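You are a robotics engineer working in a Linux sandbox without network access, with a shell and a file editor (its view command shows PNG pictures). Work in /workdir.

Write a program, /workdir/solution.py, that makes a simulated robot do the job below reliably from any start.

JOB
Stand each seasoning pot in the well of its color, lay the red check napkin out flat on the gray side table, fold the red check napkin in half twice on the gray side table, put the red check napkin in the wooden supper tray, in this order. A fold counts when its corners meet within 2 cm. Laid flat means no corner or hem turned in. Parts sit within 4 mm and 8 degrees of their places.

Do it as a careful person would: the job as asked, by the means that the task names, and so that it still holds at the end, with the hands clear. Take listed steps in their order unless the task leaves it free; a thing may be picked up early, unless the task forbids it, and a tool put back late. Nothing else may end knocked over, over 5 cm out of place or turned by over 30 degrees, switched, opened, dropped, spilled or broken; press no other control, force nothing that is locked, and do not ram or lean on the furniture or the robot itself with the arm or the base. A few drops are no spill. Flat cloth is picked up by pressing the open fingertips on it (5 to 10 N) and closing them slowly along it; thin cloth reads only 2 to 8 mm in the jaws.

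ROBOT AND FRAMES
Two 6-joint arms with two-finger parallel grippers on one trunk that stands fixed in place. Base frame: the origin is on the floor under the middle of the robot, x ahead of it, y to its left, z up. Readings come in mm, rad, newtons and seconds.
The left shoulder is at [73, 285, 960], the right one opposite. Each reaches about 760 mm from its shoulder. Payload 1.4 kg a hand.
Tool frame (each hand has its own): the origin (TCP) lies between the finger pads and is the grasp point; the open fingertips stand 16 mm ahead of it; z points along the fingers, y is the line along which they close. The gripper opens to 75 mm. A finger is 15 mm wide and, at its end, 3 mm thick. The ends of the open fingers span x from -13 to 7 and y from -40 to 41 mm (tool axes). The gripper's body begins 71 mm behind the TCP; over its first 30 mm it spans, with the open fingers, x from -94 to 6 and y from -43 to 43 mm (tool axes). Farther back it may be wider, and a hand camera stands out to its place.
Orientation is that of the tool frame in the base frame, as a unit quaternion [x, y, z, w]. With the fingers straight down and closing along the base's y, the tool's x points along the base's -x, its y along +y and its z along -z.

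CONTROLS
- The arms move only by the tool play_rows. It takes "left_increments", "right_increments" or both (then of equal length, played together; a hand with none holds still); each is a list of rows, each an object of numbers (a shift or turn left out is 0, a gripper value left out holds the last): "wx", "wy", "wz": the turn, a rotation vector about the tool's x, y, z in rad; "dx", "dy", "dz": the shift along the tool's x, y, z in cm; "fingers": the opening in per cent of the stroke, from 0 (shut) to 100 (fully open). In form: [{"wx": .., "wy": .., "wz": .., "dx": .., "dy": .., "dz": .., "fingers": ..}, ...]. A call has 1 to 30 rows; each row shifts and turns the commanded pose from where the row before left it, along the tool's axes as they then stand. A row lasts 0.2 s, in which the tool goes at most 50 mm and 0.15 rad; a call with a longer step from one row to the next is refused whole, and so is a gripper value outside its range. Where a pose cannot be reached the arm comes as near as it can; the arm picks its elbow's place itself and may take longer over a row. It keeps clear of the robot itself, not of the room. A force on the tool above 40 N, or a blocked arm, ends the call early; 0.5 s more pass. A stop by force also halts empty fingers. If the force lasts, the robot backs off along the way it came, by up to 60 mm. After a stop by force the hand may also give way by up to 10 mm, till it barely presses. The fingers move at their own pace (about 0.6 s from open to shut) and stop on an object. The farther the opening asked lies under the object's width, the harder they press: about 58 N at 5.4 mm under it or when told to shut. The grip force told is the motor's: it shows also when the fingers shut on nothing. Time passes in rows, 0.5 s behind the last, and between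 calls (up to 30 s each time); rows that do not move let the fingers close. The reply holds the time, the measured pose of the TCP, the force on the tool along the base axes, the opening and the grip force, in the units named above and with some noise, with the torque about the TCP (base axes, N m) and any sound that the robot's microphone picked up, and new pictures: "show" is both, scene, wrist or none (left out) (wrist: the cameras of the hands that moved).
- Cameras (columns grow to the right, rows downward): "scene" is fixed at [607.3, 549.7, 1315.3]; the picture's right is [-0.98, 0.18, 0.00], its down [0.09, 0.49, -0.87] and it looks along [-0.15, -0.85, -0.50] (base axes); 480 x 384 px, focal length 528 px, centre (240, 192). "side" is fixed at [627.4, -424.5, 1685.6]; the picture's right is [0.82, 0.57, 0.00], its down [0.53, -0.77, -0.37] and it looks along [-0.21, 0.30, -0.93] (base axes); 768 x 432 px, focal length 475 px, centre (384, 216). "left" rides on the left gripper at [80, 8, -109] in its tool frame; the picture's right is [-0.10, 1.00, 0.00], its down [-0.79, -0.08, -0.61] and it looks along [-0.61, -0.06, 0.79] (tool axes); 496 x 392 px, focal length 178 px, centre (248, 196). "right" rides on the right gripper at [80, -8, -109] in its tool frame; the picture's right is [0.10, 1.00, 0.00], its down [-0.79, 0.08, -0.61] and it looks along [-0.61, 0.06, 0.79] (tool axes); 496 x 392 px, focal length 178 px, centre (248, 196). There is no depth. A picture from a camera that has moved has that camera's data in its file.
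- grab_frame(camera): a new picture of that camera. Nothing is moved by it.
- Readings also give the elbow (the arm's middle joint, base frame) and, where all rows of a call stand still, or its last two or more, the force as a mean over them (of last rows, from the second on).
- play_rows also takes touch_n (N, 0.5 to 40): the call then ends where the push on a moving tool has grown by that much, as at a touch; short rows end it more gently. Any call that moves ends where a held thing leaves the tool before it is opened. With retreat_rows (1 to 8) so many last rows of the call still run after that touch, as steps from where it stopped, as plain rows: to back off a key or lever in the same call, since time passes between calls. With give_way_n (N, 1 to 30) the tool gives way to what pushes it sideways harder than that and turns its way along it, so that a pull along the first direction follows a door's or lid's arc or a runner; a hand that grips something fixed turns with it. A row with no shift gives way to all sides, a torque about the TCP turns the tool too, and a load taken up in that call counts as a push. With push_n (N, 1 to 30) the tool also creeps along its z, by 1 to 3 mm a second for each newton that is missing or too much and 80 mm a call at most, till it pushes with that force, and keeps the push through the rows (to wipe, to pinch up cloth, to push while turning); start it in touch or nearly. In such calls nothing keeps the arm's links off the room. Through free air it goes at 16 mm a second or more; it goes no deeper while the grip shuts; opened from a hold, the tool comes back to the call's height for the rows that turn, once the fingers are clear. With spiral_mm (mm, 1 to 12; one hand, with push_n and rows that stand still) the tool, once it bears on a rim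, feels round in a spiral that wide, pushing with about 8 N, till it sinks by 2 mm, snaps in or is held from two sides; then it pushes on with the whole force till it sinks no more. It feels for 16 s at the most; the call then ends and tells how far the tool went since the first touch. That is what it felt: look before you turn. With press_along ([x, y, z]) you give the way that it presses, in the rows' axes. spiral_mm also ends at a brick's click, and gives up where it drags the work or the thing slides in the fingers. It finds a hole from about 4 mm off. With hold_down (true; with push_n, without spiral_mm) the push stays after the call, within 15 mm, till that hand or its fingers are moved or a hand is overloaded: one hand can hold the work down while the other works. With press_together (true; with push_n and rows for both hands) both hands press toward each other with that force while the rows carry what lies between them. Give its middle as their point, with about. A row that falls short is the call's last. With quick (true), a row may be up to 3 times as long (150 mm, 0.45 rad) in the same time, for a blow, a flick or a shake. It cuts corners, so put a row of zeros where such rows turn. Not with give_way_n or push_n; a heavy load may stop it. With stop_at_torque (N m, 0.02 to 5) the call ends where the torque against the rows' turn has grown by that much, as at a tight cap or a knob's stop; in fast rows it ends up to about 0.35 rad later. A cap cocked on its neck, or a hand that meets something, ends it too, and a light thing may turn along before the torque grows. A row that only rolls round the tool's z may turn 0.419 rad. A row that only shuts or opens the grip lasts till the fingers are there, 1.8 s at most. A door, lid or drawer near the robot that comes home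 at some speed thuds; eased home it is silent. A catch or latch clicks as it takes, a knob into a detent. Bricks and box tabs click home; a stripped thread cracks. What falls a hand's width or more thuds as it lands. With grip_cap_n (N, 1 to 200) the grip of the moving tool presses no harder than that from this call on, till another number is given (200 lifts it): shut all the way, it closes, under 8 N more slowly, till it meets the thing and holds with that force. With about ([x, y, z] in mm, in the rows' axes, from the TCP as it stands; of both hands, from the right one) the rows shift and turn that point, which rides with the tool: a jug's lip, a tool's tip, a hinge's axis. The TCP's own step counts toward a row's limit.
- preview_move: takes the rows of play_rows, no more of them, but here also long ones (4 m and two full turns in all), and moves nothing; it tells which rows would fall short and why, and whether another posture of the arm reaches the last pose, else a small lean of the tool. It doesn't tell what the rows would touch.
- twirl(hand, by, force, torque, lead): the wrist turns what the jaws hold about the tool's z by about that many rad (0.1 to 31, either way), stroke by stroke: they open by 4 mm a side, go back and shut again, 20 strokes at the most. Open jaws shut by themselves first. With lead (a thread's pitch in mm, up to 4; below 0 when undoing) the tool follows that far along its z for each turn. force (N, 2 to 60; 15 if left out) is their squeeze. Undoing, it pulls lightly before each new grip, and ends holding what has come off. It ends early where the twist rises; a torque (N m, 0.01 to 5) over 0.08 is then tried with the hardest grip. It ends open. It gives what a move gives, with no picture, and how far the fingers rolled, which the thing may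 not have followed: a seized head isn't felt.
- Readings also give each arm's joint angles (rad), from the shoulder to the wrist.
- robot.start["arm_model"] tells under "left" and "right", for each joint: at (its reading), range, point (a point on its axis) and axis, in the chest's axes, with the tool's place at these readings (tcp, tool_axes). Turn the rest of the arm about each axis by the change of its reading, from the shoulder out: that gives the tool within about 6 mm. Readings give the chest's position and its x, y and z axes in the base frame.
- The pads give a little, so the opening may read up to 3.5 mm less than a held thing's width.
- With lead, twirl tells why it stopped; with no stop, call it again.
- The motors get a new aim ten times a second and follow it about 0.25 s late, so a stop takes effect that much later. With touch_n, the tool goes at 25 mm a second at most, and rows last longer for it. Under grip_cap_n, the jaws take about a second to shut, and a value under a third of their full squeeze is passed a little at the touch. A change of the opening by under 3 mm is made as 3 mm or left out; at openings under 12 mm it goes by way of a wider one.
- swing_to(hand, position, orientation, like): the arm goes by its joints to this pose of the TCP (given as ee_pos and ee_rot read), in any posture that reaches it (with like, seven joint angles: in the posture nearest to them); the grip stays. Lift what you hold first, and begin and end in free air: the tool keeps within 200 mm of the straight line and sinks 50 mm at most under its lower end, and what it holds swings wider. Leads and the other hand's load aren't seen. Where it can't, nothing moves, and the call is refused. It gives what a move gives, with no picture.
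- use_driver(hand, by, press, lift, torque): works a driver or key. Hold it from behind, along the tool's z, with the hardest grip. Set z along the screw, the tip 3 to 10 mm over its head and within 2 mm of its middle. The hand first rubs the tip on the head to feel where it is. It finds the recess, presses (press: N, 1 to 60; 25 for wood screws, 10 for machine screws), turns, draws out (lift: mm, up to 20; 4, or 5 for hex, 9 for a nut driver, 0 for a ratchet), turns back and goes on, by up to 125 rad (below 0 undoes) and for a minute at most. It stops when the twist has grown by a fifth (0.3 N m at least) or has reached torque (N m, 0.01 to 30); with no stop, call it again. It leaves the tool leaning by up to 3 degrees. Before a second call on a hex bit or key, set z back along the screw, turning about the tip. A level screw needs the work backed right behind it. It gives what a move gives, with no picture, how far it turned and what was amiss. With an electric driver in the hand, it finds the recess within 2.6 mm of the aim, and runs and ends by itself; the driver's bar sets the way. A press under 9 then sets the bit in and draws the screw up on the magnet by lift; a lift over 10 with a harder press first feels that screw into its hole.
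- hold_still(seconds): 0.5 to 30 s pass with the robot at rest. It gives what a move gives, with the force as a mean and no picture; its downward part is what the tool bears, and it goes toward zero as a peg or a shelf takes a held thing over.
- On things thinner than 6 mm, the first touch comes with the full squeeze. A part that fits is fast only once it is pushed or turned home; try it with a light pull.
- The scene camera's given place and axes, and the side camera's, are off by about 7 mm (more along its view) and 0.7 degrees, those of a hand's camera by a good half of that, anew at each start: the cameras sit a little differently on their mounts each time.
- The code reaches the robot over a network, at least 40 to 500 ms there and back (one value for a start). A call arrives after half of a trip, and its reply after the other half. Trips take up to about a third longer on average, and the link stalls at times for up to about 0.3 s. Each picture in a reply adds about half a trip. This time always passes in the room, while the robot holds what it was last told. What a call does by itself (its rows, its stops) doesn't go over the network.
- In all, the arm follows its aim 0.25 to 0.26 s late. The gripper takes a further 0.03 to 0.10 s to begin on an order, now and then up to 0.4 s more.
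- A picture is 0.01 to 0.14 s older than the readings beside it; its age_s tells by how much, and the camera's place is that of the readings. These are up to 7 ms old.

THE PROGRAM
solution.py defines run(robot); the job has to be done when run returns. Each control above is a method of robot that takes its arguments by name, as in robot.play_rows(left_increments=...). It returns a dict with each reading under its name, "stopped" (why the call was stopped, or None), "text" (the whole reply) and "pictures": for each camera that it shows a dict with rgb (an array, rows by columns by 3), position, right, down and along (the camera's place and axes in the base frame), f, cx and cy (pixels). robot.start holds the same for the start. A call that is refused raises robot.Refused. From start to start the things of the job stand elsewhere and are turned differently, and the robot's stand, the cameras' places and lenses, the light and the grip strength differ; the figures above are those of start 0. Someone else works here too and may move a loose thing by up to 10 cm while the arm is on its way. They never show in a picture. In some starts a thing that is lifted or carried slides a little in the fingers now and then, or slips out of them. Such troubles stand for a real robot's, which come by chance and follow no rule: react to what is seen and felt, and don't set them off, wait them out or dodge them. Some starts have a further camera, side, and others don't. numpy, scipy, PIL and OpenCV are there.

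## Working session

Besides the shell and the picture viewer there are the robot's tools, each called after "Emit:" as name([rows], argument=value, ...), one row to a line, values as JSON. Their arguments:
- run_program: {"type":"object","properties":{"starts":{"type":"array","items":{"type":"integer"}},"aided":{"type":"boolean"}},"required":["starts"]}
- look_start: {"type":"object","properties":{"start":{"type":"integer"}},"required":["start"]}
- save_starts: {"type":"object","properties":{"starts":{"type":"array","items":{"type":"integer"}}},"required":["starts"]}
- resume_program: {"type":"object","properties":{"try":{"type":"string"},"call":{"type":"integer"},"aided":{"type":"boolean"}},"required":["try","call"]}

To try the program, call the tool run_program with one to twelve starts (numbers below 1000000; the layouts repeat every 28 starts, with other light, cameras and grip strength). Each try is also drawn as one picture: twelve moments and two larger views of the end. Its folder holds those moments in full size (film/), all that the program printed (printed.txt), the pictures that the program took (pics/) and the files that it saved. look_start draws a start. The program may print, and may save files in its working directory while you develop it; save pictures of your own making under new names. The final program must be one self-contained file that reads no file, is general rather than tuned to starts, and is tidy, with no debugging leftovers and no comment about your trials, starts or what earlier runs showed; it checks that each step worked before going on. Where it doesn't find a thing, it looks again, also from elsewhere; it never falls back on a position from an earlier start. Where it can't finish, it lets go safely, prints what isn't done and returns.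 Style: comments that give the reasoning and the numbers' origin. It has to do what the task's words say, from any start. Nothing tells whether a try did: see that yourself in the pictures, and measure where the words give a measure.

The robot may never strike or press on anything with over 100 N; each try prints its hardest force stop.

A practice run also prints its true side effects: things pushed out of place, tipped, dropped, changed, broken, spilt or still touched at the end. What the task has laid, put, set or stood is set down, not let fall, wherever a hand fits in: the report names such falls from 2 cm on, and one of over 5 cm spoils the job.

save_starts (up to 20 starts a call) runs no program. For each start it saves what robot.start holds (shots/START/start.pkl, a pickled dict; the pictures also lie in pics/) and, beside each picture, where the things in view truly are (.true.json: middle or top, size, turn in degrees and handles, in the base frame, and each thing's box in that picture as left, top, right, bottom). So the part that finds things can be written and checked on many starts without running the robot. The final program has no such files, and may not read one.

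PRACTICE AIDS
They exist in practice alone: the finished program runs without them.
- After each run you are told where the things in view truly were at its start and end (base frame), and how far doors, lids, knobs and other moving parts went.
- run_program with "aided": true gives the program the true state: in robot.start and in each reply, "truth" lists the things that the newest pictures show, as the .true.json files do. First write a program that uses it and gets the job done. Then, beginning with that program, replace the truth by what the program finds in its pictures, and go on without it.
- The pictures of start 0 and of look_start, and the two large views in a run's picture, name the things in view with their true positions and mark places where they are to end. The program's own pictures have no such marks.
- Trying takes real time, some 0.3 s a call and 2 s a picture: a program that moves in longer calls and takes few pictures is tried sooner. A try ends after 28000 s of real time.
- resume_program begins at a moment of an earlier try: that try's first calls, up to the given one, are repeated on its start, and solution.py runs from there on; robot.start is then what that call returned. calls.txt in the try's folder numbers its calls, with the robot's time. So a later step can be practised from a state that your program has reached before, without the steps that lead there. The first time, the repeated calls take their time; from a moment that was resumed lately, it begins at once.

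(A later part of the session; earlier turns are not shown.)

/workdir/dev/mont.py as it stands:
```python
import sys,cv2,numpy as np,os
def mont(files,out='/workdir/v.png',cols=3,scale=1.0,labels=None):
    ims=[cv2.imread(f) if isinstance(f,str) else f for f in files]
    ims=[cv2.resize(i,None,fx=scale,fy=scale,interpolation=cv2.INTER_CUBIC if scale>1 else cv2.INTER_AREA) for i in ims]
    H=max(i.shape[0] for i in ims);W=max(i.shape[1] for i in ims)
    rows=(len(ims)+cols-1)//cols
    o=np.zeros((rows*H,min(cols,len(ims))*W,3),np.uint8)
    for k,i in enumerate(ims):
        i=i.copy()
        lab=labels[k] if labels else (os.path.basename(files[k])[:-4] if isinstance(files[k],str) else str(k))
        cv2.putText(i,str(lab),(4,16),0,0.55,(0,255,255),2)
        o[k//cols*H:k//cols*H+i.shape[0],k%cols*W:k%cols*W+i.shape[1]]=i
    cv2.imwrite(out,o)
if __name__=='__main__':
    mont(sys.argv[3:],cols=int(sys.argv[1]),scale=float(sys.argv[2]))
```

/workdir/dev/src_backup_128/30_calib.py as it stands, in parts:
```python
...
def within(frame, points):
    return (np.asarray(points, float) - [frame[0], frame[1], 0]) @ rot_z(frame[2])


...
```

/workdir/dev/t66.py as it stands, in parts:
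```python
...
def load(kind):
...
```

Emit:
resume_program(try="128_start179", call=584, aided=true)

```text
start 179: the program ran to its end; ended at 1192 s after 27 calls; force stops 0; side effects: none; picture: runs/132_start179/film.png
truly, at the start (base frame, mm): white seasoning pot middle [345.0, -416.0, 768.0], turned 70.0 degrees; black seasoning pot middle [341.0, -324.0, 768.0], turned -121.0 degrees; red seasoning pot middle [311.0, -495.0, 768.0], turned 68.0 degrees; green seasoning pot middle [407.0, -169.0, 768.0], turned 29.0 degrees; red check napkin middle [509.0, -111.0, 755.0], its own corners [[462.0, -123.0, 755.0], [521.0, -186.0, 742.0], [574.0, -138.0, 745.0], [516.0, 27.0, 742.0]], 23% lying open; gray side table top [485.0, 65.0, 740.0], turned -90.0 degrees; wooden supper tray top [557.0, -380.0, 745.0], turned -90.0 degrees; piston ring middle [420.0, 170.0, 744.0], turned -90.0 degrees; roll of ground lamb middle [510.0, 167.0, 777.0], turned -90.0 degrees; wooden supper tray middle [530.0, -380.0, 752.0], turned -90.0 degrees; small ceramic coaster middle [510.0, 167.0, 743.0], turned 0.0 degrees; piston middle [425.0, 255.0, 757.0], turned -90.0 degrees; hand wheel middle [347.0, 285.0, 747.0], turned -90.0 degrees; stuffer barrel middle [510.0, 249.0, 782.0], turned -90.0 degrees
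truly, at the end (base frame, mm): white seasoning pot middle [420.0, -299.0, 774.0], turned 85.0 degrees; black seasoning pot middle [419.0, -353.0, 774.0], turned -121.0 degrees; red seasoning pot middle [419.0, -406.0, 774.0], turned 98.0 degrees; green seasoning pot middle [419.0, -461.0, 774.0], turned 29.0 degrees; red check napkin middle [558.0, -395.0, 750.0], its own corners [[498.0, -318.0, 751.0], [504.0, -314.0, 747.0], [506.0, -314.0, 748.0], [504.0, -309.0, 749.0]], 26% lying open; gray side table top [485.0, 65.0, 740.0], turned -90.0 degrees; wooden supper tray top [557.0, -380.0, 745.0], turned -90.0 degrees; wooden supper tray middle [530.0, -380.0, 752.0], turned -90.0 degrees; hand wheel middle [347.0, 285.0, 747.0], turned -90.0 degrees; stuffing nozzle middle [350.0, 382.0, 750.0], turned 0.0 degrees; spindle middle [355.0, 490.0, 784.0], turned 0.0 degrees; spindle holder middle [355.0, 490.0, 755.0], turned -90.0 degrees; piston middle [425.0, 255.0, 757.0], turned -90.0 degrees; piston ring middle [420.0, 170.0, 744.0], turned -90.0 degrees; stuffer base middle [473.0, 385.0, 820.0], turned -90.0 degrees; brass nut middle [333.0, 557.0, 747.0], turned 0.0 degrees
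{'tilts': (-10, -20, -20, -20, -20, -20, -10, 5, 10)}
cost 4 [((32, 12), 0), ((32, 16), -10), ((45, 23), -20), ((20, 28), -20), ((0, 28), -20), ((0, 28), -20), ((0, 28), -20), ((0, 22), -10), ((0, 21), 5), ((-5, 20), -4)]
touch    w 45.0 tip [-55, 246, 5] dist [153, 145, 145, 155] z [4, 1, 2, 2] xy [[-8, 2], [0, 0], [2, 2], [-5, 9]] c1 [-176, 326] gap 10
pinch    w 2.3 tip [-59, 258, 5] dist [135, 127, 127, 137] z [3, 1, 1, 2] xy [[-8, 1], [0, 0], [1, 2], [-7, 8]] c1 [-176, 306] gap 11
lift     w 2.3 tip [-64, 262, 14] dist [135, 127, 128, 136] z [4, 1, 2, 2] xy [[-8, 1], [0, 0], [0, 1], [-7, 7]] c1 [-180, 315] gap 10
step0    w 2.3 tip [-46, 236, 16] dist [139, 136, 135, 143] z [5, 2, 2, 3] xy [[-5, -1], [0, 0], [1, 1], [-5, 6]] c1 [-164, 302] gap 8
step1    w 2.3 tip [10, 231, 16] dist [137, 134, 133, 141] z [5, 2, 2, 3] xy [[-4, -2], [0, 0], [1, 1], [-6, 5]] c1 [-121, 260] gap 8
step2    w 2.3 tip [34, 196, 19] dist [137, 134, 132, 141] z [5, 2, 2, 3] xy [[-4, 0], [0, 0], [2, 1], [-4, 7]] c1 [-81, 265] gap 9
step4    w 2.3 tip [30, 135, 46] dist [130, 125, 126, 133] z [5, 2, 2, 3] xy [[-5, 2], [0, 0], [1, 1], [-1, 9]] c1 [-36, 242] gap 9
step8    w 2.3 tip [25, -67, 16] dist [143, 145, 144, 149] z [10, 7, 8, 9] xy [[-5, -4], [0, 0], [2, 0], [1, 5]] c1 [-27, 67] gap 11
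end      w 65.0 tip [16, -65, 77] dist [137, 139, 139, 144] z [11, 7, 8, 9] xy [[-6, -4], [0, 0], [2, 0], [0, 5]] c1 [-26, 67] gap 11
```

Emit:
resume_program(try="128_start179", call=584, aided=true)

```text
start 179: the program ran to its end; ended at 1193 s after 28 calls; force stops 0; side effects: none; picture: runs/133_start179/film.png
truly, at the start (base frame, mm): white seasoning pot middle [345.0, -416.0, 768.0], turned 70.0 degrees; black seasoning pot middle [341.0, -324.0, 768.0], turned -121.0 degrees; red seasoning pot middle [311.0, -495.0, 768.0], turned 68.0 degrees; green seasoning pot middle [407.0, -169.0, 768.0], turned 29.0 degrees; red check napkin middle [509.0, -111.0, 755.0], its own corners [[462.0, -123.0, 755.0], [521.0, -186.0, 742.0], [574.0, -138.0, 745.0], [516.0, 27.0, 742.0]], 23% lying open; gray side table top [485.0, 65.0, 740.0], turned -90.0 degrees; wooden supper tray top [557.0, -380.0, 745.0], turned -90.0 degrees; piston ring middle [420.0, 170.0, 744.0], turned -90.0 degrees; roll of ground lamb middle [510.0, 167.0, 777.0], turned -90.0 degrees; wooden supper tray middle [530.0, -380.0, 752.0], turned -90.0 degrees; small ceramic coaster middle [510.0, 167.0, 743.0], turned 0.0 degrees; piston middle [425.0, 255.0, 757.0], turned -90.0 degrees; hand wheel middle [347.0, 285.0, 747.0], turned -90.0 degrees; stuffer barrel middle [510.0, 249.0, 782.0], turned -90.0 degrees
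truly, at the end (base frame, mm): white seasoning pot middle [420.0, -299.0, 774.0], turned 85.0 degrees; black seasoning pot middle [419.0, -353.0, 774.0], turned -121.0 degrees; red seasoning pot middle [419.0, -406.0, 774.0], turned 98.0 degrees; green seasoning pot middle [419.0, -461.0, 774.0], turned 29.0 degrees; red check napkin middle [554.0, -389.0, 750.0], its own corners [[494.0, -316.0, 751.0], [498.0, -307.0, 749.0], [500.0, -306.0, 749.0], [502.0, -305.0, 749.0]], 25% lying open; gray side table top [485.0, 65.0, 740.0], turned -90.0 degrees; wooden supper tray top [557.0, -380.0, 745.0], turned -90.0 degrees; wooden supper tray middle [530.0, -380.0, 752.0], turned -90.0 degrees; hand wheel middle [347.0, 285.0, 747.0], turned -90.0 degrees; stuffing nozzle middle [350.0, 382.0, 750.0], turned 0.0 degrees; spindle middle [355.0, 490.0, 784.0], turned 0.0 degrees; spindle holder middle [355.0, 490.0, 755.0], turned -90.0 degrees; piston middle [425.0, 255.0, 757.0], turned -90.0 degrees; piston ring middle [420.0, 170.0, 744.0], turned -90.0 degrees; stuffer base middle [473.0, 385.0, 820.0], turned -90.0 degrees; brass nut middle [333.0, 557.0, 747.0], turned 0.0 degrees
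{'tilts': (0, 0, 0, 0, 0, 0, 0, 5, 10), 'zs': (30, 40, 50, 55, 55, 55, 40, 19, 12)}
cost 4 [((32, 12), 0), ((32, 12), 0), ((45, 20), 0), ((20, 20), 0), ((0, 20), 0), ((0, 20), 0), ((0, 20), 0), ((0, 20), 0), ((0, 21), 5), ((-5, 20), -4)]
touch    w 45.0 tip [-55, 247, 5] dist [152, 144, 144, 154] z [4, 1, 2, 2] xy [[-8, 2], [0, 0], [2, 2], [-5, 9]] c1 [-176, 326] gap 10
pinch    w 2.3 tip [-59, 257, 5] dist [134, 126, 126, 135] z [3, 1, 1, 2] xy [[-8, 1], [0, 0], [1, 1], [-6, 7]] c1 [-175, 306] gap 9
lift     w 2.3 tip [-65, 262, 14] dist [135, 126, 126, 136] z [4, 1, 2, 2] xy [[-8, 2], [0, 0], [1, 2], [-7, 8]] c1 [-181, 312] gap 11
step0    w 2.3 tip [-44, 235, 34] dist [134, 130, 130, 138] z [4, 1, 2, 3] xy [[-4, 0], [0, 0], [1, 2], [-5, 7]] c1 [-162, 293] gap 9
step1    w 2.3 tip [11, 231, 44] dist [130, 126, 126, 133] z [4, 2, 2, 3] xy [[-4, 0], [0, 0], [0, 2], [-6, 6]] c1 [-112, 256] gap 9
step2    w 2.3 tip [34, 196, 54] dist [124, 121, 121, 126] z [4, 1, 2, 3] xy [[-3, 0], [0, 0], [1, 1], [-2, 6]] c1 [-71, 258] gap 7
step4    w 2.3 tip [29, 136, 56] dist [125, 123, 123, 127] z [3, 1, 2, 3] xy [[-2, 1], [0, 0], [2, 1], [2, 6]] c1 [-37, 240] gap 7
step8    w 2.3 tip [24, -67, 14] dist [144, 152, 152, 152] z [11, 8, 9, 9] xy [[-4, -10], [0, 0], [2, 1], [3, 1]] c1 [-32, 74] gap 13
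end      w 64.5 tip [14, -64, 76] dist [139, 146, 147, 147] z [11, 9, 9, 9] xy [[-4, -9], [0, 0], [2, 1], [4, 2]] c1 [-32, 74] gap 14
```

```bash
cd /workdir; cat dev/ed.py dev/t83.py; grep -n "NEIGHBOURS\|^WALLS\|^TRUNK" -A2 src/10_geometry.py | head -30; sed -n 131,220p src/40_rig.py
```

```text
class Ed:
    def __init__(s, f): s.f = '/workdir/src/' + f; s.s = open(s.f).read()
    def sub(s, a, b, all=False):
        assert a in s.s, a
        s.s = s.s.replace(a, b) if all else s.s.replace(a, b, 1); s.save(); return s
    def cut(s, a, b, new=''):
        i = s.s.index(a); j = s.s.index(b, i) if b else len(s.s); s.s = s.s[:i] + new + s.s[j:]; s.save(); return s
    def save(s): open(s.f, 'w').write(s.s)
from lib import *
for s in sys.argv[2:]:
    d=f'/workdir/runs/{sys.argv[1]}_start{s}';last={}
    for f in sorted(glob.glob(d+'/views/*.pkl')):
        v=load_view(f)
        for n,t in v.truth.items():
            if 'tray' in n or 'pot' in n:
                c=np.array(t['centre'],float)
                if n in last and np.linalg.norm(c-last[n])>2.5: print(s,f.split('/')[-1],n,last[n],c)
                last[n]=c
19:WALLS = (164.0, -170.0)
20:NEIGHBOURS = ((-250, 513, 750), (-45, 522, 810), (-135, 598, 830), (-135, 690, 905), (50, 535, 1100))
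21-
22-# The arms, from robot.start["arm_model"]; its third joint is fixed and is left out.
--
31:TRUNK_X, TRUNK_Z = 150.0, 1030.0       # a hand behind and below these meets the robot's trunk
32-
33-
    def travel(self, hand, pose, opening=None, step=40.0):
        """Go from one pose above all things to another, by the roomiest of a few ways."""
        start = self.goal(hand)
        floor = min(start[0][2], pose[0][2])
        hub = np.array([330.0, 240 * SIDE[hand], max(floor, 930)])
        out, back = [(p - 110 * outward(hand, p) + 20 * UP, R) for p, R in (start, pose)]
        ways = [[pose], [(pose[0], start[1]), pose], [(start[0], pose[1]), pose], [back, pose], [out, pose],
                [out, back, pose], [(hub, start[1]), (hub, pose[1]), pose]]
        q0, q1 = inverse(hand, *start), inverse(hand, *pose)
        if q0 is not None and q1 is not None:
            arc = [forward(hand, q)[:2] for q in np.linspace(q0, q1, int(abs(q1 - q0).max() / 0.25) + 2)[1:-1]]
            ways.append([(at(p, max(p[2], floor)), R) for p, R in arc] + [pose])
        other = arm_balls(OTHER[hand], self.goal(OTHER[hand]))

        def gap(pose):
            return min(self.clearance(hand, pose, self.opening(hand)), gap_between(arm_balls(hand, pose), other) + 10)

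        enough = min(20, gap(start) - 2, gap(pose) - 2)

        def room(way):
            poses = [between(a, b, t) for a, b in zip([start] + way, way) for t in np.linspace(0, 1, 4 + 16 // len(way))[1:]]
            if min(self.slack(hand, pose) for pose in poses) < 0:
                return -np.inf
            return min([enough] + [gap(pose) for pose in poses])

        rooms = [room(way) for way in ways]
        while max(rooms) < min(enough, 4) and len(ways) < 80:
            p, R = between(start, pose, self.dice.uniform(0, 0.6))
            p = p + self.dice.normal(0, 70, 3)
            ways.append([(at(p, max(p[2], floor)), R @ rot(self.dice.normal(0, 0.25, 3))), pose])
            rooms.append(room(ways[-1]))
        for k in np.argsort(-np.array(rooms), kind="stable"):
            # A way with ample room needs no second opinion.
            if rooms[k] >= 20 or self.allows({hand: ways[k]}):
                return self.go({hand: ways[k]}, opening=opening, step=step)
        raise Trouble(f"the {hand} hand has no way to {pose[0].round()}")

    def settle(self, hand, pose, tolerance=0.8):
        """The soft joints come to rest a little off their command; move it until they don't."""
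        for _ in range(3):
            miss = pose[0] - self.tool(hand)[0]
            if np.linalg.norm(miss) > tolerance:
                self.go({hand: [(self.goal(hand)[0] + miss, pose[1])]}, step=10)

    def rise(self, hands, mm, **options):
        self.go({hand: [(self.goal(hand)[0] + mm * UP, self.goal(hand)[1])] for hand in hands}, **options)

    def press(self, hand, rows, newtons, **options):
        """Press straight down, however the hand leans."""
        return self.play({hand: rows}, push_n=newtons, press_along=(-self.tool(hand)[1][2]).tolist(), **options)

    def park(self, hand):
        """High up in front of its own shoulder, out of the other hand's way."""
        self.travel(hand, (np.array([215.0, 320 * SIDE[hand], 1000]), aim(0, 5)))

    def park_both(self):
        """The hand that is nearer to the trunk may be in the other one's way."""
        first, second = sorted(SIDE, key=lambda hand: self.tool(hand)[0][0])
        try:
            self.park(first)
        except Trouble:
            first, second = second, first
            self.park(first)
        self.park(second)

    def look_from(self, hand, pose):
        self.travel(hand, pose)
        return self.look(hand)

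    def vantage(self, hand, target, height, heading, lean, tilt=0.0):
        """A pose with the TCP at `height` from which the camera sees `target` just above the
        fingertips. It leans further if the arm is too short, and stands further ahead if the trunk
        is in the way. None if there is no such pose."""
        for more, ahead in [(5 * k, 0) for k in range(9)] + [(0, 20 * k) for k in range(1, 8)]:
            R = aim(heading, lean + more) @ rot_x(np.radians(tilt))
            sight = R @ [-0.33, 0, 0.94]
            camera = R @ [80, 0, -109]
            p = target + sight * (height + camera[2] - target[2]) / sight[2] - camera + [ahead, 0, 0]
            if self.slack(hand, (p, R)) > 0.1 and self.clearance(hand, (p, R)) > 25:
                return p, R
        return None

    def calibrate(self):
        """Find the tray, then look at it with each hand from several sides. Returns the pictures."""
        views = [View(name, picture, self.reading) for name, picture in self.robot.start["pictures"].items()]
        tray = find_tray(views)
        if tray is None:
            raise Trouble("the tray is not to be seen")
        self.cal.state[:3] = tray
        for view in views:
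```

```bash
cd /workdir; cat src/55_pots.py src/50_potsight.py
```

```text
# -------------------------------------------------------------- seating pots
POT_HAND = "right"   # the tray and all places where pots stand are within its reach
GRIP_DEPTH = 6.0     # of the TCP under the cap's dome: the fingertips stay above the tray's rim
CARRY_Z = 817.0      # of a carried pot's foot: over the other pots (802) and the heaped napkin


def well_top(rig, colour):
    """Where the cap of a seated pot is."""
    return place(rig.cal.tray, at(WELLS[COLOURS.index(colour)], TRAY_FLOOR_Z + CAP_HEIGHT))


def survey_pots(rig, colours, height):
    """Look over the whole free table for these pots."""
    spots = ((-200, -50, -15), (-190, 90, 0), (-180, 230, 15), (-150, 370, 35), (-30, 340, 30), (-40, 210, 15))
    poses = [rig.vantage(POT_HAND, place(rig.room, [x, y, TABLE_Z + CAP_HEIGHT]), height, heading, 5)
             for x, y, heading in spots]
    rig.grip({POT_HAND: 75})
    views = [rig.look_from(POT_HAND, pose) for pose in poses[::-1] if pose]
    for colour in colours:
        rig.pots.pop(colour, None)
    rig.pots.update(find_pots(views, rig.cal.tray, colours))


def plan_pot(rig, colour):
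    """How to hold a pot: a merit and the hand's orientations at the pot and at its well. Both have
    the same lean, so that the pot stays upright. Upright fingers are the most exact, but beside
    the wall only a hand that leans towards it has room. None if there is no room at all."""
    plans = []
    for lean in range(0, 49, 8):
        ends = []
        for top, opening, enough in ((rig.pots[colour], 52, 18), (well_top(rig, colour), 44, 9)):
            options = [(-99, 0)]
            for heading in range(-120, 121, 15):
                poses = [(top + (z - GRIP_DEPTH) * UP, aim(heading, lean)) for z in (0, 25, 77)]
                if min(rig.slack(POT_HAND, pose) for pose in poses[::2]) > 0.1:
                    gap = min(rig.clearance(POT_HAND, pose, opening, colour) for pose in poses)
                    options.append((min(gap, enough) - abs(heading) / 90, heading))
            ends.append(max(options))
        if min(ends)[0] > 2:
            plans.append((ends[0][0] + ends[1][0] - lean / 16, aim(ends[0][1], lean), aim(ends[1][1], lean)))
    return max(plans, key=lambda plan: plan[0], default=None)


def holds_pot(rig):
    return 28 < rig.opening(POT_HAND) < 38   # a pot reads 33


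def pick_pot(rig, colour, R):
    """Take the pot by its cap and lift it. Returns where its foot is in the tool frame, or None."""
    top = rig.pots[colour]
    rig.travel(POT_HAND, (top + (77 - GRIP_DEPTH) * UP, R), opening=52)
    # Look from close by: that is more exact, and the pot may have been moved meanwhile.
    fits = []
    for height in (71, 45):
        rig.go({POT_HAND: [(top + height * UP, R)]})
        fits.append(fit_cap(rig.look(POT_HAND), colour, top))
        top = top if fits[-1] is None else fits[-1]
    if all(fit is None for fit in fits):
        rig.rise([POT_HAND], 40)
        return None
    rig.pots[colour] = top
    rig.go({POT_HAND: [(top + 30 * UP, R)]})
    rig.settle(POT_HAND, (top + 30 * UP, R), 1.5)
    if not rig.move({POT_HAND: [(rig.goal(POT_HAND)[0] - (30 + GRIP_DEPTH) * UP, R)]}, step=12):
        rig.grip({POT_HAND: 0}, grip_cap_n=35)
    if not holds_pot(rig):
        rig.grip({POT_HAND: 52})
        rig.rise([POT_HAND], 77, step=20)
        return None
    p, R = rig.tool(POT_HAND)
    foot = R.T @ (at(top, TABLE_Z) - p) * [1, 0, 1]   # the closing fingers have centred it
    del rig.pots[colour]
    rig.move({POT_HAND: [(rig.goal(POT_HAND)[0] + (CARRY_Z - TABLE_Z) * UP, R)]}, step=15)
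    return foot


def look_at_tray(rig, hand):
    """Fit the tray in a new picture of this hand. It is light and may have slid, and leaving
    it some freedom also takes up what the hand strays in just this posture."""
    view = rig.look(hand)
    if holds_pot(rig):
        view.hide(view.tool[0] + np.array([[x, y, z] for x in (-22, 22) for y in (-22, 22) for z in (-50, 15)]))
    rig.cal.loosen_tray(3)
    if not rig.cal.see_tray(view):
        LOG('   tray not fitted', getattr(view, 'stats', None))
        rig.cal.loosen_tray(20)
        rig.cal.see_tray(view, rough=True)
    return view


def let_pot_go(rig):
    """Open just enough to clear the neighbours, and rise."""
    rig.grip({POT_HAND: 44})
    rig.rise([POT_HAND], 75, step=15)


def stand_pot(rig, pose):
    """Stand the held pot on the table, where the hand has this pose."""
    rig.travel(POT_HAND, (pose[0] + (CARRY_Z - TABLE_Z) * UP, pose[1]), step=25)
    rig.move({POT_HAND: [(pose[0] + 20 * UP, pose[1])]}, step=12)
    rig.press(POT_HAND, [{}] * 12, 4)
    let_pot_go(rig)


def put_pot(rig, colour, R, foot, origin):
    """Carry the held pot to its well and seat it. If it won't go in, stand it where it was."""
    def pose(z):
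        return at(well_top(rig, colour), z) - R @ foot, R

    def foot_z():
        p, R = rig.tool(POT_HAND)
        return (p + R @ foot)[2]

    def sink(mm):
        rig.move({POT_HAND: [(rig.goal(POT_HAND)[0] - mm * UP, R)]}, step=5)
        LOG('   foot', round(foot_z(), 1), rig.reading['right_ft_force'])

    try:
        rig.travel(POT_HAND, pose(CARRY_Z), step=25)
    except Trouble:
        if not holds_pot(rig):
            return False
        raise
    for feel_round in (False, True):
        look_at_tray(rig, POT_HAND)
        if not holds_pot(rig) or rig.move({POT_HAND: [pose(RING_Z + 7)]}, step=12):
            break
        rig.settle(POT_HAND, pose(RING_Z + 7))
        DEBUG_HOVER(rig, colour, pose(RING_Z + 7), foot)
        # The arm gives by about 1 mm for each newton, so a pot that meets the ring bears lightly.
        sink(15)
        if foot_z() < RING_Z - 2.5:
            sink(foot_z() - TRAY_FLOOR_Z)
        elif feel_round:
            rig.press(POT_HAND, [{}] * 6, 6, spiral_mm=7)
        if holds_pot(rig) and foot_z() < RING_Z - 7:   # the well is 17 deep
            let_pot_go(rig)
            return True
        rig.rise([POT_HAND], CARRY_Z - foot_z(), step=15)
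    if holds_pot(rig):
        stand_pot(rig, origin)
    return False


def unseated_pots(rig):
    """The colours whose cap does not show over its well, seen from two sides if need be."""
    missing = list(COLOURS)
    for heading in (0, -25):
        pose = rig.vantage(POT_HAND, place(rig.cal.tray, [WELLS[0, 0], 0, 800]), 910, heading, 0)
        if missing and pose:
            rig.travel(POT_HAND, pose, opening=75)
            view = look_at_tray(rig, POT_HAND)
            fits = {colour: fit_cap(view, colour, well_top(rig, colour)) for colour in missing}
            LOG('check', {c: None if f is None else (f - well_top(rig, c))[:2].round(1).tolist() for c, f in fits.items()})
            missing = [colour for colour, fit in fits.items()
                       if fit is None or np.linalg.norm(fit - well_top(rig, colour)) > 5]
    return missing


def free_pot_hand(rig):
    """After any trouble with a pot: stand it on the table if it is still held, and take the hand away."""
    if rig.handled and holds_pot(rig):
        p, R = rig.tool(POT_HAND)
        spots = [p] + [place(rig.room, [x, y, 0]) for x in (-200, -170, -230) for y in range(-100, 101, 40)]
        poses = [(at(spot, TABLE_Z + CAP_HEIGHT - GRIP_DEPTH), R) for spot in spots
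                 if (abs(within(rig.cal.tray, spot)[:2]) > TRAY_HALF + POT_RADIUS + 5).any()]
        p, R = max(poses, key=lambda pose: min(rig.clearance(POT_HAND, pose, 44), 200 * rig.slack(POT_HAND, pose), 15))
        stand_pot(rig, (p, R))
    rig.rise([POT_HAND], max(CARRY_Z + CAP_HEIGHT - rig.tool(POT_HAND)[0][2], 0), step=15)
    rig.handled = None
    rig.grip({POT_HAND: 75}, grip_cap_n=200)


def seat_pots(rig, todo):
    """Seat the pots of these colours, and any others that turn out not to be in their wells."""
    todo, lost = list(todo), True
    for attempt in range(12):
        if not todo:
            todo = unseated_pots(rig)
            if not todo:
                rig.handled = None
                rig.grip({POT_HAND: 75}, grip_cap_n=200)
                return rig.park(POT_HAND)
            lost = True
        if lost:
            survey_pots(rig, todo, 930 - 20 * (attempt % 3))
            LOG('survey', {c: p[:2].round().tolist() for c, p in rig.pots.items() if c in todo})
        plans = [(plan_pot(rig, colour), colour) for colour in todo if colour in rig.pots]
        # The pot with most room goes first, which makes room for the others.
        plans = sorted((plan for plan in plans if plan[0]), key=lambda plan: -plan[0][0])
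        lost = True
        if plans:
            (_, R_pot, R_well), colour = plans[0]
            rig.handled = colour
            LOG('plan', colour, [ANGLES(R) for R in (R_pot, R_well)])
            foot = pick_pot(rig, colour, R_pot)
            origin = (rig.goal(POT_HAND)[0] - (CARRY_Z - TABLE_Z) * UP, R_pot)
            if foot is not None and put_pot(rig, colour, R_well, foot, origin):
                todo.remove(colour)
                rig.pots[colour], lost = well_top(rig, colour), False
            LOG('done', colour, foot is not None, not lost, rig.reading['t'])
    raise Trouble("not seated: the " + ", ".join(todo) + " pot")


# --------------------------------------------------------------- seeing pots
COLOURS = ("green", "red", "black", "white")   # of the wells, from the tray's right to its left
# A cap is a dome of this radius and rise, with seven holes in its top. Places of pots are
# those of the dome's base, CAP_HEIGHT above the foot.
CAP_RADIUS, CAP_RISE, CAP_HEIGHT, HOLE_RING = 15.5, 6.5, 50.5, 4.8


class Map:
    """A picture laid out on a level plane: brightness and chroma (as logs) on a grid in x and y."""

    def __init__(self, view, low, high, z, step):
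        self.low, self.step, self.view, self.z = np.array(low[:2], float), step, view, z
        self.xy = np.stack(np.meshgrid(np.arange(low[0], high[0], step), np.arange(low[1], high[1], step),
                                       indexing="ij"), -1)
        uv = view.project(np.concatenate([self.xy, np.full(self.xy.shape[:2] + (1,), z)], -1))
        self.rgb = sample(view.image, uv)
        self.seen = (sample(view.free, uv) > 0.99).astype(np.float32)
        gray = np.median(view.image[view.free > 0].mean(1))
        self.features = np.dstack([np.log(np.maximum(self.rgb.mean(2), 1) / gray), *chroma(self.rgb)])

    def read(self, layer, xy):
        return sample(layer, ((xy - self.low) / self.step + 0.5)[..., ::-1])

    def mean(self, layer, radius):
        n = 2 * int(radius / self.step) + 1
        disc = cv2.getStructuringElement(cv2.MORPH_ELLIPSE, (n, n)).astype(np.float32)
        return cv2.filter2D(layer, -1, disc / disc.sum())

    def lean(self, xy):
        """How far the line of sight to these points goes sideways for each mm that it rises."""
        return (self.view.camera[0][:2] - xy) / (self.view.camera[0][2] - self.z)

    def open_sides(self, xy, out):
        """Which directions from a cap at xy show the background; the others show the pot's body."""
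        lean = self.lean(xy)
        return (lean @ out.T < 0.08 + 0.25 * np.linalg.norm(lean, axis=-1, keepdims=True)).astype(np.float32)

    def dome(self, xy, out):
        """The points, counted from xy, where the outline of a cap there has these normals."""
        lean = self.lean(xy)[..., None, :] * CAP_RISE
        along = (lean * out).sum(-1, keepdims=True)
        return (CAP_RADIUS ** 2 * out + along * lean) / np.hypot(CAP_RADIUS, along)


def circle(count):
    a = np.linspace(0, 2 * np.pi, count, endpoint=False)
    return np.c_[np.cos(a), np.sin(a)]


def stands_out(colour, inside, outside):
    """How far features differ from others in the way that a pot of this colour does."""
    d = inside - outside
    return np.hypot(d[..., 1], d[..., 2]) + {"white": 1.5, "black": -1.0}.get(colour, 0) * d[..., 0]


def pot_coloured(colour, features):
    """The caps measure u = -0.6 (green), 1.0 (red) and 0 (the others); the black one is 0.7
    darker than the table, the white one 0.6 brighter, but no brighter than that in the shade."""
    bright, u, v = np.moveaxis(features, -1, 0)
    if colour == "green":
        return ramp(u, -0.15, -0.3)
    if colour == "red":
        return ramp(u, 0.5, 0.7) * ramp(v, 0.4, 0.25)
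    return ramp(abs(u), 0.16, 0.1) * (ramp(bright, -0.4, -0.2) if colour == "white" else ramp(bright, -0.15, -0.35))


def cap_scores(plane, colour):
    """For each point of a map at cap height: how much it looks like the middle of such a cap
    (0 to 1), and whether that could be told."""
    # The napkin has checks in two of the colours, but none is as large as a cap.
    pure = ramp(plane.mean(pot_coloured(colour, plane.features), 14), 0.5, 0.75 if colour == "black" else 0.85)
    if colour == "black":
        # A shadow may be as dark, but it has neither holes nor a gleam.
        bright = cv2.GaussianBlur(plane.features[..., 0], (0, 0), 0.8 / plane.step)
        speckle = plane.mean((bright - cv2.GaussianBlur(bright, (0, 0), 3 / plane.step)) ** 2, 9)
        pure *= ramp(speckle, 0.02 ** 2, 0.055 ** 2)
    inside, around = plane.mean(plane.features, 11), plane.mean(plane.features, 3)
    out = circle(16)
    rim = plane.xy[:, :, None] + plane.dome(plane.xy, out) + 6 * out
    weight = plane.open_sides(plane.xy, out) * (plane.read(plane.mean(plane.seen, 3), rim) > 0.9)
    contrast = ramp(stands_out(colour, inside[:, :, None], plane.read(around, rim)), 0.1, 0.35)
    told = (plane.mean(plane.seen, 11) > 0.9) & (weight.sum(2) >= 5)
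    return pure * ((contrast * weight).sum(2) / (weight.sum(2) + 1e-6)) ** 2 * told, told


def fit_holes(view, colour, guess):
    """The middle of a black or white cap near `guess` by its seven holes, or None."""
    plane = Map(view, guess - 28, guess + 28, guess[2] + CAP_RISE, 0.5)

    def dots(layer):
        return cv2.GaussianBlur(layer, (0, 0), 1.0) - cv2.GaussianBlur(layer, (0, 0), 3.5)

    grid = np.stack(np.mgrid[-7.5:7.6:0.5, -7.5:7.6:0.5], -1)[:, :, None]
    picture = dots(plane.features[..., 0] * (1 if colour == "black" else -1))
    disc = (np.linalg.norm(grid[:, :, 0], axis=2) < 7.6).astype(np.float32)
    score = 0
    for turn in range(6):
        holes = np.vstack([[0, 0], HOLE_RING * circle(36)[turn::6]])
        pattern = dots(np.exp(-0.5 * ((grid - holes) ** 2).sum(3)).sum(2).astype(np.float32))
        score = np.maximum(score, np.nan_to_num(cv2.matchTemplate(picture, pattern, cv2.TM_CCOEFF_NORMED, mask=disc)))
    if score.max() < 0.68:   # holes correlate by 0.8 or more, grain and edges by 0.6 at most
        return None
    return at(plane.xy[15:-15, 15:-15][score > 0.9 * score.max()].mean(0), guess[2])


def fit_outline(view, colour, guess):
    """The middle of the cap near `guess` by the side of its outline that stands free, or None."""
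    plane = Map(view, guess - 55, guess + 55, guess[2], 1.0)
    score = cap_scores(plane, colour)[0] * (np.linalg.norm(plane.xy - guess[:2], axis=2) < 20)
    if score.max() < 0.45:
        return None
    centre = plane.xy[score > 0.9 * score.max()].mean(0)
    out, radii = circle(48), np.arange(-7, 7.1, 0.5)
    for _ in range(4):
        rim = plane.dome(centre, out)
        rays = centre + rim + radii[:, None, None] * out
        line = plane.read(cv2.GaussianBlur(plane.features, (0, 0), 0.8), rays.swapaxes(0, 1))
        step = stands_out(colour, line[:, :-4], line[:, 4:])
        step = np.maximum(step - 0.5 * step.max(1, keepdims=True), 0) * (step.max(1, keepdims=True) > 0.08)
        use = (plane.open_sides(centre, out) > 0) & (plane.read(plane.seen, rays[:-6]).min(0) > 0.9) & step.any(1)
        if use.sum() < 12:
            return None
        miss = (step @ radii[2:-2])[use] / step[use].sum(1)
        shift = np.zeros(2)
        for _ in range(5):
            w = 1 / (1 + (miss - out[use] @ shift) ** 2)
            shift = np.linalg.solve(out[use].T @ (out[use] * w[:, None]) + 0.1 * np.eye(2), out[use].T @ (w * miss))
        centre = centre + shift
    return at(centre, guess[2]) if w.mean() > 0.5 else None


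def steepness(view, point):
    return unit(view.camera[0] - point)[2]


def fit_cap(view, colour, guess):
    """Gray outlines get lost among shadows, but there the holes show well, unless seen very flatly."""
    by_holes = colour in ("black", "white") and steepness(view, guess) > 0.6
    return (fit_holes if by_holes else fit_outline)(view, colour, guess)


def find_pots(views, tray, colours):
    """Where pots stand on the table: the views have to show a cap at the same place,
    and a close fit in one of them has to bear it out."""
    corners = place(tray, [[-260, WALLS[1], 0], [WALLS[0], 495, 0]])
    planes = [Map(view, corners[0], corners[1], TABLE_Z + CAP_HEIGHT, 2.0) for view in views]
    xy = planes[0].xy
    on_table = (abs((xy - tray[:2]) @ rot_z(tray[2])[:2, :2]) > TRAY_HALF + 8).any(2)
    found = {}
    for colour in colours:
        scores, told = np.array([cap_scores(plane, colour) for plane in planes]).swapaxes(0, 1)
        near = np.array([cv2.dilate(s, np.ones((5, 5))) for s in scores]) * told
        score = (scores + near).sum(0) / (2 * told.sum(0) + 2) * on_table
        for _ in range(8):
            i = np.unravel_index(score.argmax(), score.shape)
            if score[i] < 0.3:
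                break
            guess = at(xy[i], planes[0].z)
            fits = [fit_cap(view, colour, guess) for view, sees in zip(views, told)
                    if sees[i] and steepness(view, guess) > 0.6]
            if any(fit is not None for fit in fits):
                found[colour] = np.median([fit for fit in fits if fit is not None], axis=0)
                break
            score[np.linalg.norm(xy - xy[i], axis=2) < 20] = 0
    return found
```

```bash
cd /workdir/dev; cat > t95.py <<'EOF'
from lib import *
for r in sys.argv[1:]:
    d=f'/workdir/runs/{r}';last={}
    print('==',r, [l.strip()[:110] for l in open(d+'/log.txt') if 'STOP' in l or 'SOUND' in l or l.startswith('plan') or l.startswith('done')][:14] if os.path.exists(d+'/log.txt') else '')
    for f in sorted(glob.glob(d+'/views/*.pkl'))[:48]:
        v=pickle.load(open(f,'rb'))
        for t in v['truth'] or []:
            if 'centre' in t and 'pot' in t['name'] and t.get('tilt',0)>20:
                c=np.array(t['centre'],float);n=t['name']
                if n not in last or np.linalg.norm(c-last[n])>2.5: print(f.split('/')[-1],v['reading']['t'],within(v['tray'],c).round(),{k:x for k,x in t.items() if k not in('box',)})
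                last[n]=c
EOF
python3 t95.py 118_start122 123_start150 124_start162 125_start174 128_start180 042_start6 2>&1 | cut -c1-900
cat > t96.py <<'EOF'
from lib import *
for r in sys.argv[1:]:
    d=f'/workdir/runs/{r}';last={}
    for f in sorted(glob.glob(d+'/views/*.pkl')):
        v=pickle.load(open(f,'rb'))
        for t in v['truth'] or []:
            if 'centre' in t and ('lamb' in t['name'] or 'tray' in t['name']):
                c=np.array(t['centre'],float);n=t['name']+str(t['centre'][2])
                if n in last and np.linalg.norm(c-last[n][0])>2.5: print(r,f.split('/')[-1],n,last[n][1],v['reading']['t'],within(v['tray'],last[n][0]).round(),within(v['tray'],c).round())
                last[n]=c,v['reading']['t']
EOF
python3 t96.py 128_start177 128_start186 128_start184
```

```text
Traceback (most recent call last):
  File "/workdir/dev/t95.py", line 4, in <module>
    print('==',r, [l.strip()[:110] for l in open(d+'/log.txt') if 'STOP' in l or 'SOUND' in l or l.startswith('plan') or l.startswith('done')][:14] if os.path.exists(d+'/log.txt') else '')
                                                                                                                                                       ^^
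NameError: name 'os' is not defined. Did you forget to import 'os'?
128_start177 066_left.pkl roll of ground lamb777.0 615.1 685.9 [-21. 550. 777.] [-25. 562. 777.]
128_start186 132_left.pkl roll of ground lamb777.0 1606.8 1693.5 [-22. 550. 777.] [-27. 563. 777.]
128_start184 061_right.pkl wooden supper tray752.0 398.9 491.8 [  1.   2. 752.] [ -0.  -6. 752.]
128_start184 114_right.pkl wooden supper tray752.0 1121.3 1215.8 [ -0.  -6. 752.] [ -0. -10. 752.]
```

```bash
cd /workdir/dev; sed -i 's/^from lib import \*/from lib import *\nimport os/' t95.py; python3 t95.py 118_start122 123_start150 124_start162 125_start174 128_start180 042_start6 2>&1 | cut -c1-800; cd ..; awk '/NAP op/{c=0} {print}' runs/128_start177/log.txt | grep -n "t 6[0-9][0-9]\.\|t 5[5-9][0-9]\." | cut -c1-120; grep -B14 -A1 "t 7[01][0-9]\.[0-9] real" runs/128_start177/log.txt | cut -c1-220;  grep -B14 -A1 "t 17[012][0-9]\.[0-9] real" runs/128_start186/log.txt | cut -c1-220
```

```text
== 118_start122 ['plan green [(0, 0), (0, 0)]', 'done green True True 79.8', 'plan black [(0, 0), (0, 0)]', 'done black True True 104.5', 'plan white [(30, 0), (45, 0)]', 'done white True True 130.3', 'plan red [(-90, 48), (0, 48)]', "STOP ['right'] stopped in row 6 (right hand): the held thing left the tool; the commanded pose is now the 145.", 'done red True False 149.2', 'plan red [(0, 8), (90, 8)]', 'done red False False 178.0', 'plan red [(0, 8), (90, 8)]', 'done red False False 206.1', 'plan red [(0, 8), (90, 8)]']
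031_right.pkl 149.2 [-247.   69.  757.] {'name': 'red seasoning pot', 'centre': [287.0, -364.0, 757.0], 'size': [34.0, 34.0, 57.0], 'yaw': 108.0, 'tilt': 90, 'foot_top_z': [737.0, 776.0]}
048_right.pkl 209.8 [-243.   59.  757.] {'name': 'red seasoning pot', 'centre': [289.0, -376.0, 757.0], 'size': [34.0, 34.0, 57.0], 'yaw': 94.0, 'tilt': 90, 'foot_top_z': [734.0, 780.0]}
== 123_start150 ['plan green [(0, 0), (0, 0)]', 'done green True True 78.3', 'plan black [(0, 0), (0, 0)]', "STOP ['right'] stopped in row 6 (right hand): the held thing left the tool; the commanded pose is now the 90.0", 'done black True False 92.1', 'plan black [(75, 0), (0, 0)]', 'done black False False 117.1', 'plan white [(30, 0), (0, 0)]', 'done white True True 158.9', 'plan red [(-90, 48), (-15, 48)]', 'done red True True 187.0']
023_right.pkl 92.1 [-212.  160.  757.] {'name': 'black seasoning pot', 'centre': [321.0, -274.0, 757.0], 'size': [34.0, 34.0, 57.0], 'yaw': 9.0, 'tilt': 90, 'foot_top_z': [733.0, 781.0]}
== 124_start162 ['plan green [(0, 0), (0, 0)]', 'done green False False 62.0', 'plan green [(0, 0), (0, 0)]', 'done green True True 101.1', 'plan black [(0, 0), (0, 0)]', 'done black True True 124.1', 'plan white [(0, 0), (45, 0)]', 'done white True True 144.9', 'plan red [(-90, 40), (-60, 40)]', "STOP ['right'] stopped in row 6 (right hand): the held thing left the tool; the commanded pose is now the 161.", 'done red True False 161.7']
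== 125_start174 ['plan green [(0, 0), (0, 0)]', 'done green True True 73.6', 'plan black [(45, 0), (0, 0)]', "STOP ['right'] stopped in row 6 (right hand): the held thing left the tool; the commanded pose is now the 84.3", 'done black True False 86.6', 'plan red [(45, 0), (-15, 0)]', 'done red True True 125.7', 'plan white [(60, 0), (0, 0)]', 'done white True True 148.3']
023_right.pkl 86.6 [-236. -132.  757.] {'name': 'black seasoning pot', 'centre': [247.0, -465.0, 757.0], 'size': [34.0, 34.0, 57.0], 'yaw': 39.0, 'tilt': 90, 'foot_top_z': [733.0, 781.0]}
== 128_start180 ['plan green [(0, 0), (0, 0)]', 'done green True True 84.3', 'plan black [(0, 0), (0, 0)]', "STOP ['right'] stopped in row 6 (right hand): the held thing left the tool; the commanded pose is now the 97.3", 'done black True False 99.7', 'plan white [(0, 0), (0, 0)]', 'done white True True 143.2', 'plan red [(0, 0), (-15, 0)]', 'done red True True 170.1', 'plan black [(60, 8), (90, 8)]', 'done black False False 177.9']
023_right.pkl 99.7 [-211.  131.  757.] {'name': 'black seasoning pot', 'centre': [324.0, -255.0, 757.0], 'size': [34.0, 34.0, 57.0], 'yaw': 170.0, 'tilt': 90, 'foot_top_z': [733.0, 781.0]}
== 042_start6 ['plan green [(0, 0), (0, 0)]', "STOP ['right'] stopped in row 6 (right hand): the held thing left the tool; the commanded pose is now the 60.9", 'done green True False 63.9', 'plan green [(0, 0), (0, 0)]', 'done green True True 105.4', 'plan black [(45, 0), (0, 0)]', "STOP ['right'] stopped in row 5 (right hand): the held thing left the tool; the commanded pose is now the 117.", 'done black True False 119.3', 'plan red [(45, 0), (-15, 0)]', 'done red True True 160.7', 'plan white [(60, 0), (0, 0)]', 'done white True False 218.9', 'plan white [(60, 0), (0, 0)]', 'done white True True 260.8']
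032_right.pkl 119.3 [-232.  -35.  757.] {'name': 'black seasoning pot', 'centre': [252.0, -370.0, 757.0], 'size': [34.0, 34.0, 57.0], 'yaw': 76.0, 'tilt': 90, 'foot_top_z': [739.0, 775.0]}
82:   pinched [-0.6 -1.1  0.7] w 1.7 t 554.8
86:NAP op5 view 63 [[-163, 451, 741], [11, 347, 741], [-110, 211, 750], [-31, 271, 742]] 0.41 779.0 sides [223, 203, 182
93:   pinched [ 0.5 -0.1  1.4] w 2.1 t 629.8
95:   pinched [-1.1  1.3 -1.8] w 1.7 t 641.1
99:NAP op6 view 69 [[62, 376, 741], [65, 173, 741], [-227, 156, 741], [-204, 353, 745]] 0.79 764.0 sides [267, 203, 292,
   align [-1.3  1.3] 0.07
NAP op17 view 129 [[62, 176, 747], [48, 182, 741], [-191, 308, 741], [31, 450, 741]] 0.53 775.0 sides [276, 16, 270, 264] t 1593.7 real 1829 call 0
STATE open 0.53 [139, 29] folds None area 0.52 steps 12 None
   options [(423, 'Sp', 5), (405, 'Sp', 5), (324, 'Sp', 4), (163, 'Sp', -88), (128, 'Sp', -91), (112, 'Sp', -2), (111, 'Sp', -12)] best 310 whim 15
OP wide 4 303 313 [[40.0, 243.0], [36.0, 410.0]]
   close right [-1.3  0.3] 0.02
   close left [-4.7 -6. ] 0.2
   pressed left [ 36.  409.7] (-14, 44) [-0.2 -0.4 -3.5] tilts [0.] [-0.05, 0.07, -0.07]
   pinched [-1.4 -1.3 -4.9] w 2.4 t 1622.5
   pressed right [ 38.5 243.5] (1, 20) [ 0.4 -1.4 -1.6] tilts [-0.3 -0.3 -0.1] [0.01, 0.06, -0.02]
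   pinched [0.  1.3 0.9] w 2.0 t 1644.5
   taut 187 176 2.4 2.0
   align [ 1.5 -0.5] 0.04
   align [1. 1.] 0.01
NAP op18 view 135 [[76, 146, 745], [-203, 132, 745], [-220, 425, 741], [47, 418, 741]] 0.93 769.0 sides [274, 279, 294, 267] t 1705.9 real 2065 call 0
STATE open 0.93 [347] folds 0 area 0.96 steps 13 None
```

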